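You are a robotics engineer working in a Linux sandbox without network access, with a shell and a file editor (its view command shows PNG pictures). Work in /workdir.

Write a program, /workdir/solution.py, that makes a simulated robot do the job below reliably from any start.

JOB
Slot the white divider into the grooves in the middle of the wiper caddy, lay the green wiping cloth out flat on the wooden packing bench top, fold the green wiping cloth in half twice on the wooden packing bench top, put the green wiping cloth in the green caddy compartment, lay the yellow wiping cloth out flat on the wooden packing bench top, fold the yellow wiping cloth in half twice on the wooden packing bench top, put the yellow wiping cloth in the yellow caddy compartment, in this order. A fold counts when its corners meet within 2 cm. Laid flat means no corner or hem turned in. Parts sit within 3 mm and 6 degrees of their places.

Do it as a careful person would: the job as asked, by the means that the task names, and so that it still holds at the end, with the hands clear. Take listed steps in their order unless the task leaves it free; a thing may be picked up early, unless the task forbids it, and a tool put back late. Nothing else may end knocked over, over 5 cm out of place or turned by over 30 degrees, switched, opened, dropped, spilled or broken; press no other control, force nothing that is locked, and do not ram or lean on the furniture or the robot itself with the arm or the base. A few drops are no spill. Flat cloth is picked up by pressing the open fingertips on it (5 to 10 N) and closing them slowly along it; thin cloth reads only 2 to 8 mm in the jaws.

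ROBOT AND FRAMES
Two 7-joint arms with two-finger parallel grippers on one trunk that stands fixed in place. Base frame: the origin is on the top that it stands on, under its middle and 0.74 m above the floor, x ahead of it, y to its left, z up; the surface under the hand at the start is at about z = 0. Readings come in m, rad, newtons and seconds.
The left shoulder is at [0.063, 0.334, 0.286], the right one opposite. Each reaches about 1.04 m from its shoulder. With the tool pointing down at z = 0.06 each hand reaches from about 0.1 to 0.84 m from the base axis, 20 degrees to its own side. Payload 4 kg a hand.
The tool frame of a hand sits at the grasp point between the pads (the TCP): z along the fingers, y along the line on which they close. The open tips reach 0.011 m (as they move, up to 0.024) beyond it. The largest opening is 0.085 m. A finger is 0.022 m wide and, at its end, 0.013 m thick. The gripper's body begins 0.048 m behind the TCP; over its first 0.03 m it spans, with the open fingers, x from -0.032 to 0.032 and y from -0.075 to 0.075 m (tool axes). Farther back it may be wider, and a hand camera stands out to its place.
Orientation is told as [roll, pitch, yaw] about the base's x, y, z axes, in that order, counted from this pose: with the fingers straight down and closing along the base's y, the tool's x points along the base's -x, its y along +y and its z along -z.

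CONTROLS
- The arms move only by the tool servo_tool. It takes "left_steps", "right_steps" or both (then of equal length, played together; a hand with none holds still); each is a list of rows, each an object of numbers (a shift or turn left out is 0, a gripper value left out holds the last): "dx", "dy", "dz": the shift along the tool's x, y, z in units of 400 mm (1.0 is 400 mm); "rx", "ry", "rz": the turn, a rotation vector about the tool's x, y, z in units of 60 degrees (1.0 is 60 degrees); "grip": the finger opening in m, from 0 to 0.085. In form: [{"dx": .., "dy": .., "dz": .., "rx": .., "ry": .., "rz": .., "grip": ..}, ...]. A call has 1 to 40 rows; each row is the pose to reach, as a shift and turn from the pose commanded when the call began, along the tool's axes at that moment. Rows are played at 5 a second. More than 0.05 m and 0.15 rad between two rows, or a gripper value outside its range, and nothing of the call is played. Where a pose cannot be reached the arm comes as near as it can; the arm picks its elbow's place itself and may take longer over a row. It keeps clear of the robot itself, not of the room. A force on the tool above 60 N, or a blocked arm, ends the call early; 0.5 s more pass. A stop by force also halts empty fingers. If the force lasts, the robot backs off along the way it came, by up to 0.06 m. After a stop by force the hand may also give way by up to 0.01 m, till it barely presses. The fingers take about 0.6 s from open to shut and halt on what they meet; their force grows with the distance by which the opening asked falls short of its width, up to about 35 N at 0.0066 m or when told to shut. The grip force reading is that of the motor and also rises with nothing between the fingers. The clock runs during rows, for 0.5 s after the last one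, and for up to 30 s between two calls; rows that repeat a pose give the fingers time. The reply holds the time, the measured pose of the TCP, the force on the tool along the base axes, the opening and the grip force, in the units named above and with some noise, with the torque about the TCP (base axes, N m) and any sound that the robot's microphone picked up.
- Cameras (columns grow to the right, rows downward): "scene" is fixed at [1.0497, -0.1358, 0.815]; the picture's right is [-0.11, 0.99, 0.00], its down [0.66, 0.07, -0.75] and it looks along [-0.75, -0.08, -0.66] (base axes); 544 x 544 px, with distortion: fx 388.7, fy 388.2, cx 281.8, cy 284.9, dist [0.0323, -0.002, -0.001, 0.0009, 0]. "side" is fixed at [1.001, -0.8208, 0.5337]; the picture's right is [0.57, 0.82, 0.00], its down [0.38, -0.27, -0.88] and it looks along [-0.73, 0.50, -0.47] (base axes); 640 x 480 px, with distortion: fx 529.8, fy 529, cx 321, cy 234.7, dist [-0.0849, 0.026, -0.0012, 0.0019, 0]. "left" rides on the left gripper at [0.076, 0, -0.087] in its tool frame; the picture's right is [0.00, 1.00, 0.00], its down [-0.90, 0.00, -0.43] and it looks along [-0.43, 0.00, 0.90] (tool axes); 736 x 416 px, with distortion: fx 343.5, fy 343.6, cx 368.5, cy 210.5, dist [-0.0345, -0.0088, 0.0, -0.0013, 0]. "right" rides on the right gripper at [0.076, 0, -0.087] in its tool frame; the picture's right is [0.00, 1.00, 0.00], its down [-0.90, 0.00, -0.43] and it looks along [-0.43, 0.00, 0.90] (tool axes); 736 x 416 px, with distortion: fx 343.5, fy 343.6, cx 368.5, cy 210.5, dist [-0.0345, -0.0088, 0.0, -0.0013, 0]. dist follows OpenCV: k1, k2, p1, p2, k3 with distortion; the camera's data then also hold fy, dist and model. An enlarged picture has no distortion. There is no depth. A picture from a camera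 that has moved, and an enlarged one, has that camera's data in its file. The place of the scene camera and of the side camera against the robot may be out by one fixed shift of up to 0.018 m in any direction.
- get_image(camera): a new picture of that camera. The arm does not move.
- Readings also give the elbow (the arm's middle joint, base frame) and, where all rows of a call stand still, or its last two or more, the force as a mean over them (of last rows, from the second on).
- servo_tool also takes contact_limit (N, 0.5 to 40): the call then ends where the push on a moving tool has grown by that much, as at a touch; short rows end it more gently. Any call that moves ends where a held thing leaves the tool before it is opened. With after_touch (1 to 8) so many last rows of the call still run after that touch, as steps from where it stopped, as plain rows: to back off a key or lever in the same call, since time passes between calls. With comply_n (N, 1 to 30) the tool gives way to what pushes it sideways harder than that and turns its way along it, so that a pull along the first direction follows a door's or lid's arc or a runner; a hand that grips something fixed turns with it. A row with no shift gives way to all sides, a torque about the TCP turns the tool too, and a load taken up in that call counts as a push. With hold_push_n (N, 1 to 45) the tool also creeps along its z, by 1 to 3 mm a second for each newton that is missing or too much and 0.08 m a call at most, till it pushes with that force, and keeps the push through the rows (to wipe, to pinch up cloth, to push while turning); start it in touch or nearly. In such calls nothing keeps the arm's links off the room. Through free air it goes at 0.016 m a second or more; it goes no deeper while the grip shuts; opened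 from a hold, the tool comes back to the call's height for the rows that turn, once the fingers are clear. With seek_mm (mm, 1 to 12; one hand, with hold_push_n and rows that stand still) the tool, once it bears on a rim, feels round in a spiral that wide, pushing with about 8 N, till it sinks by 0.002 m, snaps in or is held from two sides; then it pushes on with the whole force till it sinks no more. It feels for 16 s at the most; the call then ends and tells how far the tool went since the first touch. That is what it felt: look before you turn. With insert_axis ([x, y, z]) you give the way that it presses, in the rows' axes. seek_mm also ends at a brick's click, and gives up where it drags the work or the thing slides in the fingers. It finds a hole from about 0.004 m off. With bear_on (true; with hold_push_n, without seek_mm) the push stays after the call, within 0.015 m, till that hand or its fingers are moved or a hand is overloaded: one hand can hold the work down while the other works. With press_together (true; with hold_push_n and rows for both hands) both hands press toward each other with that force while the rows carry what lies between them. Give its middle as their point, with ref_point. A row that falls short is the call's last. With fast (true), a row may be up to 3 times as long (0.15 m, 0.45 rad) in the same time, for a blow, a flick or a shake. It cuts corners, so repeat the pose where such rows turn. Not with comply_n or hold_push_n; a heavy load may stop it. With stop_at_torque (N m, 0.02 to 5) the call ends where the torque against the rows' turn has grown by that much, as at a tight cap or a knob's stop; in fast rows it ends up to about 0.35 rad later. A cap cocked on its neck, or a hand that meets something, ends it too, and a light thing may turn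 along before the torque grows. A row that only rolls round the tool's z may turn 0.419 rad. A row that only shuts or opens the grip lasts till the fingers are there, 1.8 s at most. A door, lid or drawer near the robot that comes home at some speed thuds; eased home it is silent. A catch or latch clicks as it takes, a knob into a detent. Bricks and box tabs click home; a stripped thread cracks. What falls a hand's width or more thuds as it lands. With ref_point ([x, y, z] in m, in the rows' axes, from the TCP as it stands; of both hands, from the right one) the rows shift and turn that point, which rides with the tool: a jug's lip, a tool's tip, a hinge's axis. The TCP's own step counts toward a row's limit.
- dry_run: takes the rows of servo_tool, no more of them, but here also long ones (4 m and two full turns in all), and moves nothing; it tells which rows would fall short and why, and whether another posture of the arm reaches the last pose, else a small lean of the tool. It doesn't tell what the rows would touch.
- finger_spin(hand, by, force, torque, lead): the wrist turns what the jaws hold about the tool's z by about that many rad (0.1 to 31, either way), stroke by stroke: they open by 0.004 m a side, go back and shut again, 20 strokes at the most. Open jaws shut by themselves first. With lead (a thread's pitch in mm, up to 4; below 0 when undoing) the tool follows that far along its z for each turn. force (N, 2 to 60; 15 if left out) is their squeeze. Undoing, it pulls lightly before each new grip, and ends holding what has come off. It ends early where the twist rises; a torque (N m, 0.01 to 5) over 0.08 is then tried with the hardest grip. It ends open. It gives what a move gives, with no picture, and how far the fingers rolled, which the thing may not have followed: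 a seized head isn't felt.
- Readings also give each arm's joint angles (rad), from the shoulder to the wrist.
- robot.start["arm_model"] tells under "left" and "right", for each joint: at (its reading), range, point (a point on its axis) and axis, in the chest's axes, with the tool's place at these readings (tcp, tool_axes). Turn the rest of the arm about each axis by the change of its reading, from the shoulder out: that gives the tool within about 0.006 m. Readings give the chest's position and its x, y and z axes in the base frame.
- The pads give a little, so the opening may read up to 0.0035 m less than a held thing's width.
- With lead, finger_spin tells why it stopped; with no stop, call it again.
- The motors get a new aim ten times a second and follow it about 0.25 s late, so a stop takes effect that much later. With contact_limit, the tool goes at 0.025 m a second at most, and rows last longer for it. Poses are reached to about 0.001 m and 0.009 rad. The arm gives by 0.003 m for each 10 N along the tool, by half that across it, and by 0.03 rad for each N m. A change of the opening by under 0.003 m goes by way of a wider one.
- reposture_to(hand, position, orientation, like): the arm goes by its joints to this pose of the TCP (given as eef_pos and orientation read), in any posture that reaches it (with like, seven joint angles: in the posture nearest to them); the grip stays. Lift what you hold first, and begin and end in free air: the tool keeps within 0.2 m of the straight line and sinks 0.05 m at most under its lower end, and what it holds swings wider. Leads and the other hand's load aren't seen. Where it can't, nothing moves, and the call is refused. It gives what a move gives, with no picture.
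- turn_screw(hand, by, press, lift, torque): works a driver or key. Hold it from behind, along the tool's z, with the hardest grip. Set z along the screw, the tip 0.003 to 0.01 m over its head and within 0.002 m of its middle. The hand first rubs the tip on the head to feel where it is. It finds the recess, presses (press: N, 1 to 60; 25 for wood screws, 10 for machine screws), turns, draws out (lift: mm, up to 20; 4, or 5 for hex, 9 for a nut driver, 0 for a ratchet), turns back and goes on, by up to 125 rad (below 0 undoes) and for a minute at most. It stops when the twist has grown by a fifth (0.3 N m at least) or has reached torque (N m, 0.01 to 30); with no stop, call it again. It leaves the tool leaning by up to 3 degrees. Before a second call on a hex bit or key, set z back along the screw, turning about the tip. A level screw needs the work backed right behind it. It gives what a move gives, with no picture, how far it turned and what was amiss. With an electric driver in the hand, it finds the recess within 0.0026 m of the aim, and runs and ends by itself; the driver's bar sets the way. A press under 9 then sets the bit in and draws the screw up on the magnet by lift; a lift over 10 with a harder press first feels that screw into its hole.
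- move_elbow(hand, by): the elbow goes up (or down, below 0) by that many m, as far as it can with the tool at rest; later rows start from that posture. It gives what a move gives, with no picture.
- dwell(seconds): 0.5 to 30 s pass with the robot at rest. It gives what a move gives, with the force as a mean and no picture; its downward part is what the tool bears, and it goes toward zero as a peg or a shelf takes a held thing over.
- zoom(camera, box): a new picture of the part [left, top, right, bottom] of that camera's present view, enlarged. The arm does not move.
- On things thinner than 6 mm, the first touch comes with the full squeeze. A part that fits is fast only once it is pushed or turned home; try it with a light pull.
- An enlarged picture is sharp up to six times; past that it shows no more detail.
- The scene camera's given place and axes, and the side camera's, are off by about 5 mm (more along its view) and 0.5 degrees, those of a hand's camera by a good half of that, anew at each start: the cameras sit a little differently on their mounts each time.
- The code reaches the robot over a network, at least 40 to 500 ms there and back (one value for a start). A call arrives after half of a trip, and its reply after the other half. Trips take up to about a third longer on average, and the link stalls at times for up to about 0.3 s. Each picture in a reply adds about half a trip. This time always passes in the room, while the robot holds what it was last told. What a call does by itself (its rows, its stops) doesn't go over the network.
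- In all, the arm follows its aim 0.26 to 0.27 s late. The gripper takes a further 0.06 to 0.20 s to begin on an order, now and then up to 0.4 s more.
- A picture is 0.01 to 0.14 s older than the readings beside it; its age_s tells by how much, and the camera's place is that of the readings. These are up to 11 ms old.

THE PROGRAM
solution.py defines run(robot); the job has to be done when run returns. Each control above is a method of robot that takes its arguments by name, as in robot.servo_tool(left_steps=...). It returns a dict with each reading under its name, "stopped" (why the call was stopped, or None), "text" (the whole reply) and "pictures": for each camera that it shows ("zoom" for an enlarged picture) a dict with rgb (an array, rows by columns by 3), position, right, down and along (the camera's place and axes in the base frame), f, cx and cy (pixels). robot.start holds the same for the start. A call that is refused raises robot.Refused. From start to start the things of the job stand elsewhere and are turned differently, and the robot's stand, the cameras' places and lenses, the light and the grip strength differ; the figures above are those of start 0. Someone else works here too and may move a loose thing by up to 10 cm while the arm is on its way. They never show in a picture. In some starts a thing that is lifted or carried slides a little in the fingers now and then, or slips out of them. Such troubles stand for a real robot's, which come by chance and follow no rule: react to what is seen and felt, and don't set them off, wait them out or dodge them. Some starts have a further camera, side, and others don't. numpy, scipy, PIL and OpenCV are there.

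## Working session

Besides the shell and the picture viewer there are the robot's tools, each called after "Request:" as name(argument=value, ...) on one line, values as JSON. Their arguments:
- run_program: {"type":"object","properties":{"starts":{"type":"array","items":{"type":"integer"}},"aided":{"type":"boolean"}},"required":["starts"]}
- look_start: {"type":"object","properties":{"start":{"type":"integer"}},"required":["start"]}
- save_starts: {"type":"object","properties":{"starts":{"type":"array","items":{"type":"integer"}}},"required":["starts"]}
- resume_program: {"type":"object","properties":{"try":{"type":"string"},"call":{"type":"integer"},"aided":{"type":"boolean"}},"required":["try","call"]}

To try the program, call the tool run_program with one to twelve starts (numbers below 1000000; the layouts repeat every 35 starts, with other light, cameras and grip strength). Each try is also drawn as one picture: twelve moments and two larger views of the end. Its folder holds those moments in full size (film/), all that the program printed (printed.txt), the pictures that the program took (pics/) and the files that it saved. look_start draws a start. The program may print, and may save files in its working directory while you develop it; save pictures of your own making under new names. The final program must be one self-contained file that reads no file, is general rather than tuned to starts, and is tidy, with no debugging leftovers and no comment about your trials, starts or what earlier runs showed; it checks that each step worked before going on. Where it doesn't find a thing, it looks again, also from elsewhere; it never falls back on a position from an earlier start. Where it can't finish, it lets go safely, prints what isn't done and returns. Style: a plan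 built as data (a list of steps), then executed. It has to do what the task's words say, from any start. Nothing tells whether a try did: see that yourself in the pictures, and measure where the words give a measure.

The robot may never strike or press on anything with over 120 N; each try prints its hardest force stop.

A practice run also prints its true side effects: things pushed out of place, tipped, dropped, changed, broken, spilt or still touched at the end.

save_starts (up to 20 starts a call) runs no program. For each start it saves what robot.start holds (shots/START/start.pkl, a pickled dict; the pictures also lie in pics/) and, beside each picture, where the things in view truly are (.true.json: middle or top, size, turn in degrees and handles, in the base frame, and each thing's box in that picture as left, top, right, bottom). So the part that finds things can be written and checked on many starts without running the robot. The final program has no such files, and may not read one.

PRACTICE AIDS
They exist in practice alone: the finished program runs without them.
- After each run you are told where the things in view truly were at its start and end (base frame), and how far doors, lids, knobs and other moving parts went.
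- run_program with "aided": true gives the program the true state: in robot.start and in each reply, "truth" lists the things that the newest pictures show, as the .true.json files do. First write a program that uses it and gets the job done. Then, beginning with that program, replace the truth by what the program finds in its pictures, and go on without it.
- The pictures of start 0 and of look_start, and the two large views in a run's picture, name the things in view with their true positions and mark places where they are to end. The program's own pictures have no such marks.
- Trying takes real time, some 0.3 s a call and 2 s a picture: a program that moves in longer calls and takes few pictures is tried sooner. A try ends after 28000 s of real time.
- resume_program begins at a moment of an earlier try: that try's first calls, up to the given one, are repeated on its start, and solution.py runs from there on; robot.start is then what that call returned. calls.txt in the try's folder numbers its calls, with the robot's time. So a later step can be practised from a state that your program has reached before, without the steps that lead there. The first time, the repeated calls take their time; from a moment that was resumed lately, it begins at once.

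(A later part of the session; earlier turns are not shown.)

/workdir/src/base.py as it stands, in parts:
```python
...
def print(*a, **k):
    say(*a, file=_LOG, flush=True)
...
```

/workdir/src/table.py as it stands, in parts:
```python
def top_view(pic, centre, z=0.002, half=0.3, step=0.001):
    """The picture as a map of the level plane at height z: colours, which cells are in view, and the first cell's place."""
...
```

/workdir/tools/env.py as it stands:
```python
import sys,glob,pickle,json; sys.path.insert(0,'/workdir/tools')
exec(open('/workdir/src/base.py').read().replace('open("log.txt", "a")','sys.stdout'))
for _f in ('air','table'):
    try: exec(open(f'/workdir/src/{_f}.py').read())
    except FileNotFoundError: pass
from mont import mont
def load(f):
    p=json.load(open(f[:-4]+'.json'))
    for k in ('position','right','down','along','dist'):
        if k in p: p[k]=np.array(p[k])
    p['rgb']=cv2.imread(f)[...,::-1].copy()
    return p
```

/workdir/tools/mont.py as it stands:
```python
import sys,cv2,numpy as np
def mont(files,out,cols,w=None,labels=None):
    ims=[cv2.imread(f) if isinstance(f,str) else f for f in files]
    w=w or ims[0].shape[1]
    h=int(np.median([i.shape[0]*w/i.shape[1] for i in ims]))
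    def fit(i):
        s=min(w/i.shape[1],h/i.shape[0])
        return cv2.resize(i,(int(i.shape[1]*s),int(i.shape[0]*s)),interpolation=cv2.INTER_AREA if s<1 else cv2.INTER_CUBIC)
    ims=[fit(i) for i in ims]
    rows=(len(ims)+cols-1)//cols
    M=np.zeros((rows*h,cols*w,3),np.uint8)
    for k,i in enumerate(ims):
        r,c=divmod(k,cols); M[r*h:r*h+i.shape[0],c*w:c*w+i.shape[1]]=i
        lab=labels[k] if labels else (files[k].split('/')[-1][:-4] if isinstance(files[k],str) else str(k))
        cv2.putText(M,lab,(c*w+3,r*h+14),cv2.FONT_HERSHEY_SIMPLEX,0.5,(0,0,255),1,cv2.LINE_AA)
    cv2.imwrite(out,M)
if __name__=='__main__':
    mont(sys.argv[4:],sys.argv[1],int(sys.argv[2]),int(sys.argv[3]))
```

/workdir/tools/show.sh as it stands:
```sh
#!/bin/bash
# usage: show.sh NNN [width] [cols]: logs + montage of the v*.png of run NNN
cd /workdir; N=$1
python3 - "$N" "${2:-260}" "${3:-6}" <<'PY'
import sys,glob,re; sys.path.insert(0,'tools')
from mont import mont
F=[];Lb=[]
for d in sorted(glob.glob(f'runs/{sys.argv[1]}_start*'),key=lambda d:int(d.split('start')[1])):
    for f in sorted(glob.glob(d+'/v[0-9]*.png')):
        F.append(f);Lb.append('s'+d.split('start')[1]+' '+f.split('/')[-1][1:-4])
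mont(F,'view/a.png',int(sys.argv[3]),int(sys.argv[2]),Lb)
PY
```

View /workdir/start0/pics/000_scene.png

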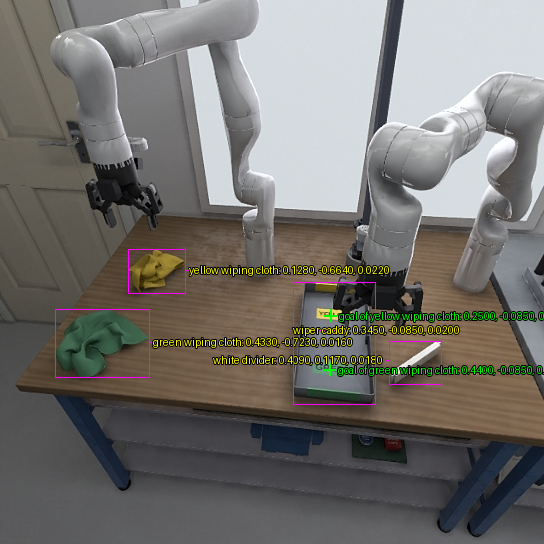

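```bash
cd /workdir; ls runs | tr '\n' ' '; tools/show.sh 012 230 6; cp view/a.png view/b.png; tools/show.sh 019 300 4; cat runs/019_start1/log.txt | cut -c1-250; ls shots | tr '\n' ' '
```

```text
003_start0 004_start0 005_start1 005_start10 005_start11 005_start12 005_start2 005_start3 005_start4 005_start5 005_start6 005_start7 005_start8 005_start9 006_start1 006_start12 006_start2 006_start8 007_start1 007_start3 007_start6 007_start7 008_start1 009_start1 010_start1 011_start1 012_start1 012_start2 012_start3 012_start8 013_start1 014_start1 015_start1 016_start1 017_start1 018_start1 019_start1 020_start0 020_start13 020_start14 020_start17 020_start2 020_start4 020_start8 020_start9 021_start0 021_start2 021_start4 021_start8 022_start1 022_start10 022_start11 022_start12 022_start13 022_start14 022_start3 022_start5 022_start6 022_start7 022_start8 022_start9 [75] look 1 area 0.873 at [ 0.376 -0.375] flaws [ 1.2  2.1  3.7 10.6] hems [[2.635, 0.271], [5.21, 0.237], [12.992, 0.26]]
press [([0.486, -0.284, 0.001], [-0.17, 1.66, 6.98]), ([0.268, -0.279, 0.002], [0.67, 1.15, 6.76])]
[85] pinch [(0.002, 36.8), (0.0068, 3.8)] [([0.472, -0.28, 0.003], 0.002, 36.6), ([0.285, -0.282, 0.004], 0.0068, 3.7)]
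  t=90.1 n=20 left p=[ 0.503 -0.28   0.283] err=9.8mm 0.017 f=[0.8, 0.1, 0.1] gap=0.0015 q=[ 1.19  0.93  0.95  0.63 -0.83  1.42 -0.67] stop=None
[ 1.187  0.932  0.948  0.63  -0.829  1.415 -0.667] [-0.464  0.415 -0.297  1.328  0.122  1.407  0.089] 0.0015 0.0023 [ 0.18 -0.45 -0.2 ]
  t=95.0 n=19 right p=[ 0.262 -0.459  0.005] err=6.3mm 0.023 f=[2.4, 0.2, 11.5] gap=0.0023 q=[-0.69  0.54 -0.14  2.46  0.28  0.22  0.22] stop=None
[102] look 2 area 1.036 at [ 0.362 -0.377] flaws [1.6 1.7 2. ] hems [[2.206, 0.27], [2.579, 0.266]]
rect 0.082 [0.273] [0.272]
  t=106.5 n=15 right p=[ 0.371 -0.497 -0.   ] err=7.0mm 0.013 f=[0.6, 0.1, 1.4] gap=0.045 q=[-0.68  0.64 -0.25  2.15  0.39  0.4  -1.38] stop=None
press [([0.353, -0.253, -0.0], [-0.89, 1.12, 7.38]), ([0.375, -0.499, -0.001], [-1.38, 0.56, 6.8])]
[118] pinch [(0.0026, 36.5), (0.0025, 36.6)] [([0.354, -0.254, 0.002], 0.0026, 36.8), ([0.377, -0.499, 0.002], 0.0025, 37.3)]
  t=121.0 n=9 left p=[ 0.343 -0.244  0.143] err=6.7mm 0.007 f=[0.4, 0.0, 0.3] gap=0.0026 q=[ 1.33  0.95  0.6   0.87 -0.48  1.43  0.69] stop=None
[132] look 3 area 0.541 at [ 0.419 -0.367] flaws [1.4 1.6 1.9 2.1] hems [[2.315, 0.268], [2.96, 0.281]]
rect -0.016 [0.138] [0.275]
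press [([0.417, -0.367, -0.0], [-1.0, -0.32, 9.64])]
[141] pinch [(0.0027, 37.0)] [([0.418, -0.366, 0.002], 0.0027, 36.9)]
[153] look 4 area 0.274 at [ 0.422 -0.458] flaws [1.5 2.  2.3 3.8] hems []
0 1 10 11 12 13 14 15 16 17 18 19 2 20 21 22 23 24 25 26 27 28 29 3 30 31 32 33 34 4 5 6 7 8 9 
```

View /workdir/view/b.png

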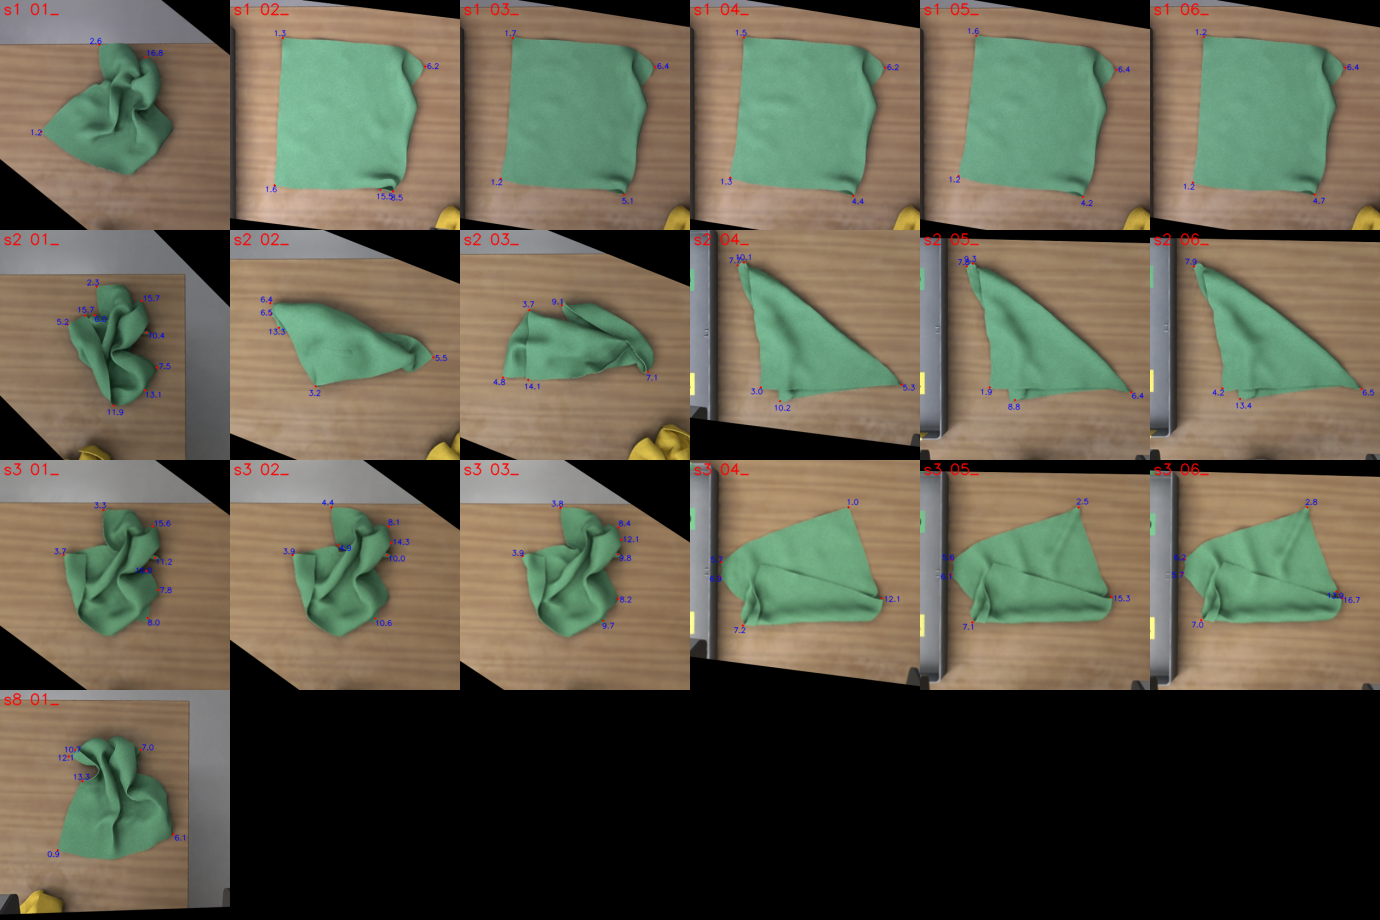

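View /workdir/view/a.png

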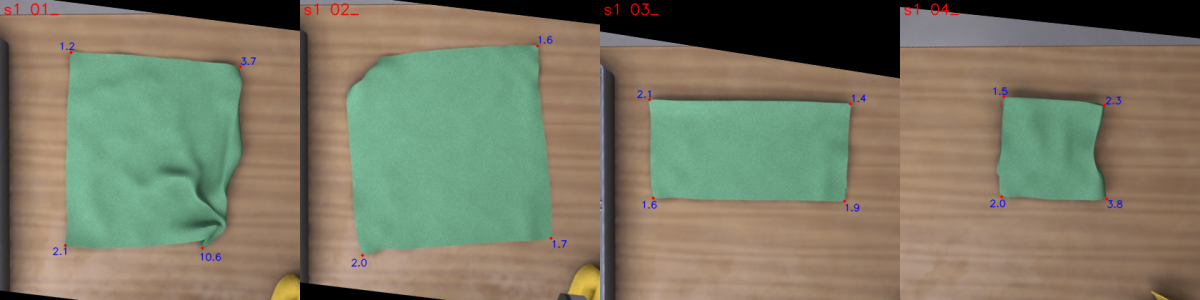

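```bash
cd /workdir; python3 - <<'E'
import json,glob,numpy as np
for s in range(35):
    T={}
    for f in glob.glob(f'shots/{s}/pics/*.true.json'):
        d=json.load(open(f))
        for t in (d if isinstance(d,list) else d.get('things',d)):
            T[t['name']]=t
    if s==0: print(T['yellow wiping cloth']); print([ (k,v['centre'],v.get('size')) for k,v in T.items()])
    y=T.get('yellow wiping cloth'); g=T.get('green wiping cloth'); c=T['wiper caddy']
    off=c['centre'][1]+0.085
    def ext(t):
        if t is None: return None
        C=np.array(t['corners'])[:,:2]-[0,off]
        return np.round(np.r_[C.min(0),C.max(0)],2).tolist()
    print(s,np.round(c['centre'][:2],3).tolist(),c.get('yaw'),'Y',ext(y),'G',ext(g))
E
ls runs/022_start8/pics runs/022_start1/pics | head -30; python3 tools/mont.py view/a.png 2 600 runs/022_start1/pics/*_right.png runs/022_start8/pics/*_right.png runs/022_start3/pics/*_right.png runs/022_start14/pics/*_right.png
```

```text
{'name': 'yellow wiping cloth', 'centre': [0.128, -0.664, 0.022], 'corners': [[0.223, -0.671, 0.001], [0.072, -0.58, 0.018], [0.027, -0.695, 0.014], [0.118, -0.759, 0.001]], 'top_z': 0.064}
runs/022_start1/pics:
000_left.json
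000_left.png
000_right.json
000_right.png
000_scene.json
000_scene.png
000_side.json
000_side.png
004_left.json
004_left.png
005_right.json
005_right.png
008_left.json
008_left.png
012_left.json
012_left.png
015_left.json
015_left.png
017_left.json
017_left.png
023_left.json
023_left.png
034_left.json
034_left.png
037_left.json
037_left.png
039_left.json
039_left.png
046_left.jsonTraceback (most recent call last):
  File "<stdin>", line 8, in <module>
KeyError: 'centre'
```

View /workdir/view/a.png

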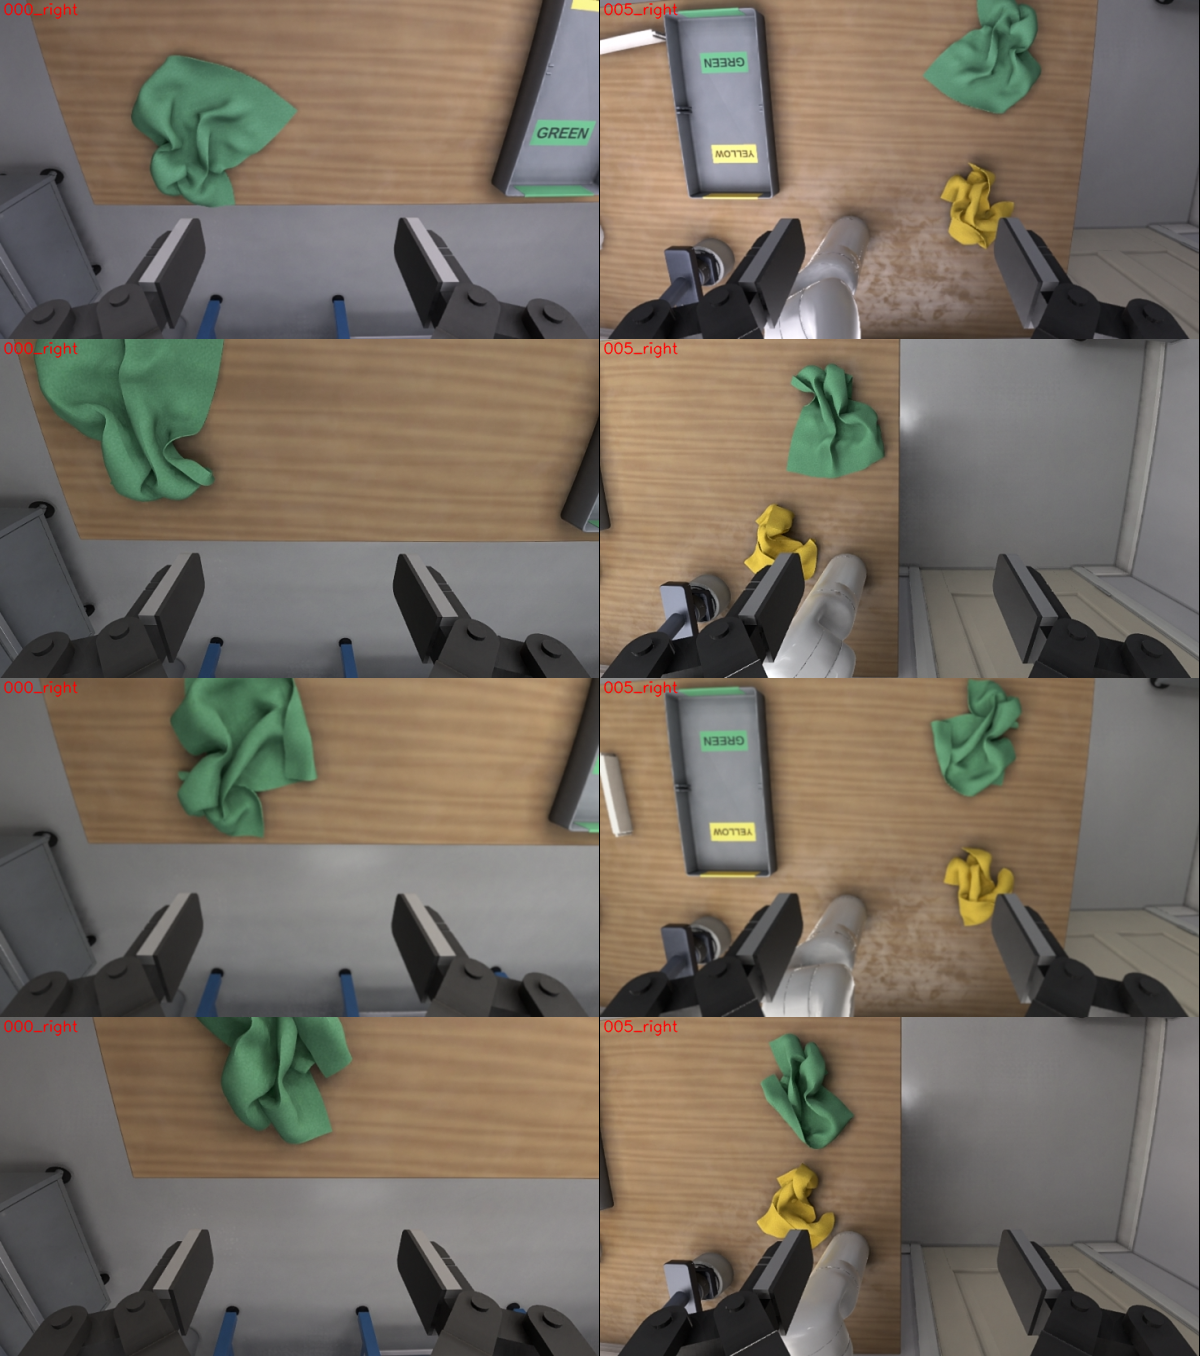

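```bash
cd /workdir; cat > /tmp/a.py <<'E'
exec(open('tools/env.py').read())
ims=[];lab=[];Y=[];G=[]
for s in range(35):
    T={}
    for f in glob.glob(f'shots/{s}/pics/*.true.json'):
        d=json.load(open(f))
        for t in (d if isinstance(d,list) else d.get('things',d)):
            if 'centre' in t: T[t['name']]=t
    if s==0: print([ (k,v['centre'],v.get('size')) for k,v in T.items()])
    y=T.get('yellow wiping cloth'); g=T.get('green wiping cloth'); c=T['wiper caddy']
    off=c['centre'][1]+0.085
    def ext(t):
        C=np.array(t['corners'])[:,:2]-[0,off]
        return np.round(np.r_[C.min(0),C.max(0)],2)
    if y: Y.append(ext(y))
    if g: G.append(ext(g))
    p=load(f'shots/{s}/pics/000_scene.png')
    im,_,_=top_view(p,(0.28,-0.62+off),0.01,0.3,0.003)
    ims.append(np.ascontiguousarray(im[...,::-1].transpose(1,0,2)[::-1,::-1][:,20:180]));lab.append(str(s))
for A in (Y,G): print(np.min(A,0),np.median(A,0),np.max(A,0))
print([ (y[2],y[3]) for y in np.array(Y).tolist() if y[2]>0.22 and y[3]>-0.55])
mont(ims,'view/a.png',9,160,lab)
E
python3 /tmp/a.py
```

```text
[('white divider', [0.409, 0.117, 0.018], [0.178, 0.016, 0.036]), ('green wiping cloth', [0.433, -0.723, 0.016], None), ('yellow wiping cloth', [0.128, -0.664, 0.022], None), ('wiper caddy', [0.345, -0.085, 0.02], [0.186, 0.372, 0.04])]
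[-0.02 -0.8   0.17 -0.65] [ 0.05 -0.72  0.23 -0.57] [ 0.11 -0.63  0.29 -0.5 ]
[ 0.25 -0.84  0.44 -0.7 ] [ 0.29 -0.75  0.5  -0.56] [ 0.34 -0.66  0.57 -0.46]
[(0.26, -0.53), (0.27, -0.52), (0.29, -0.53), (0.24, -0.52), (0.25, -0.53)]
```

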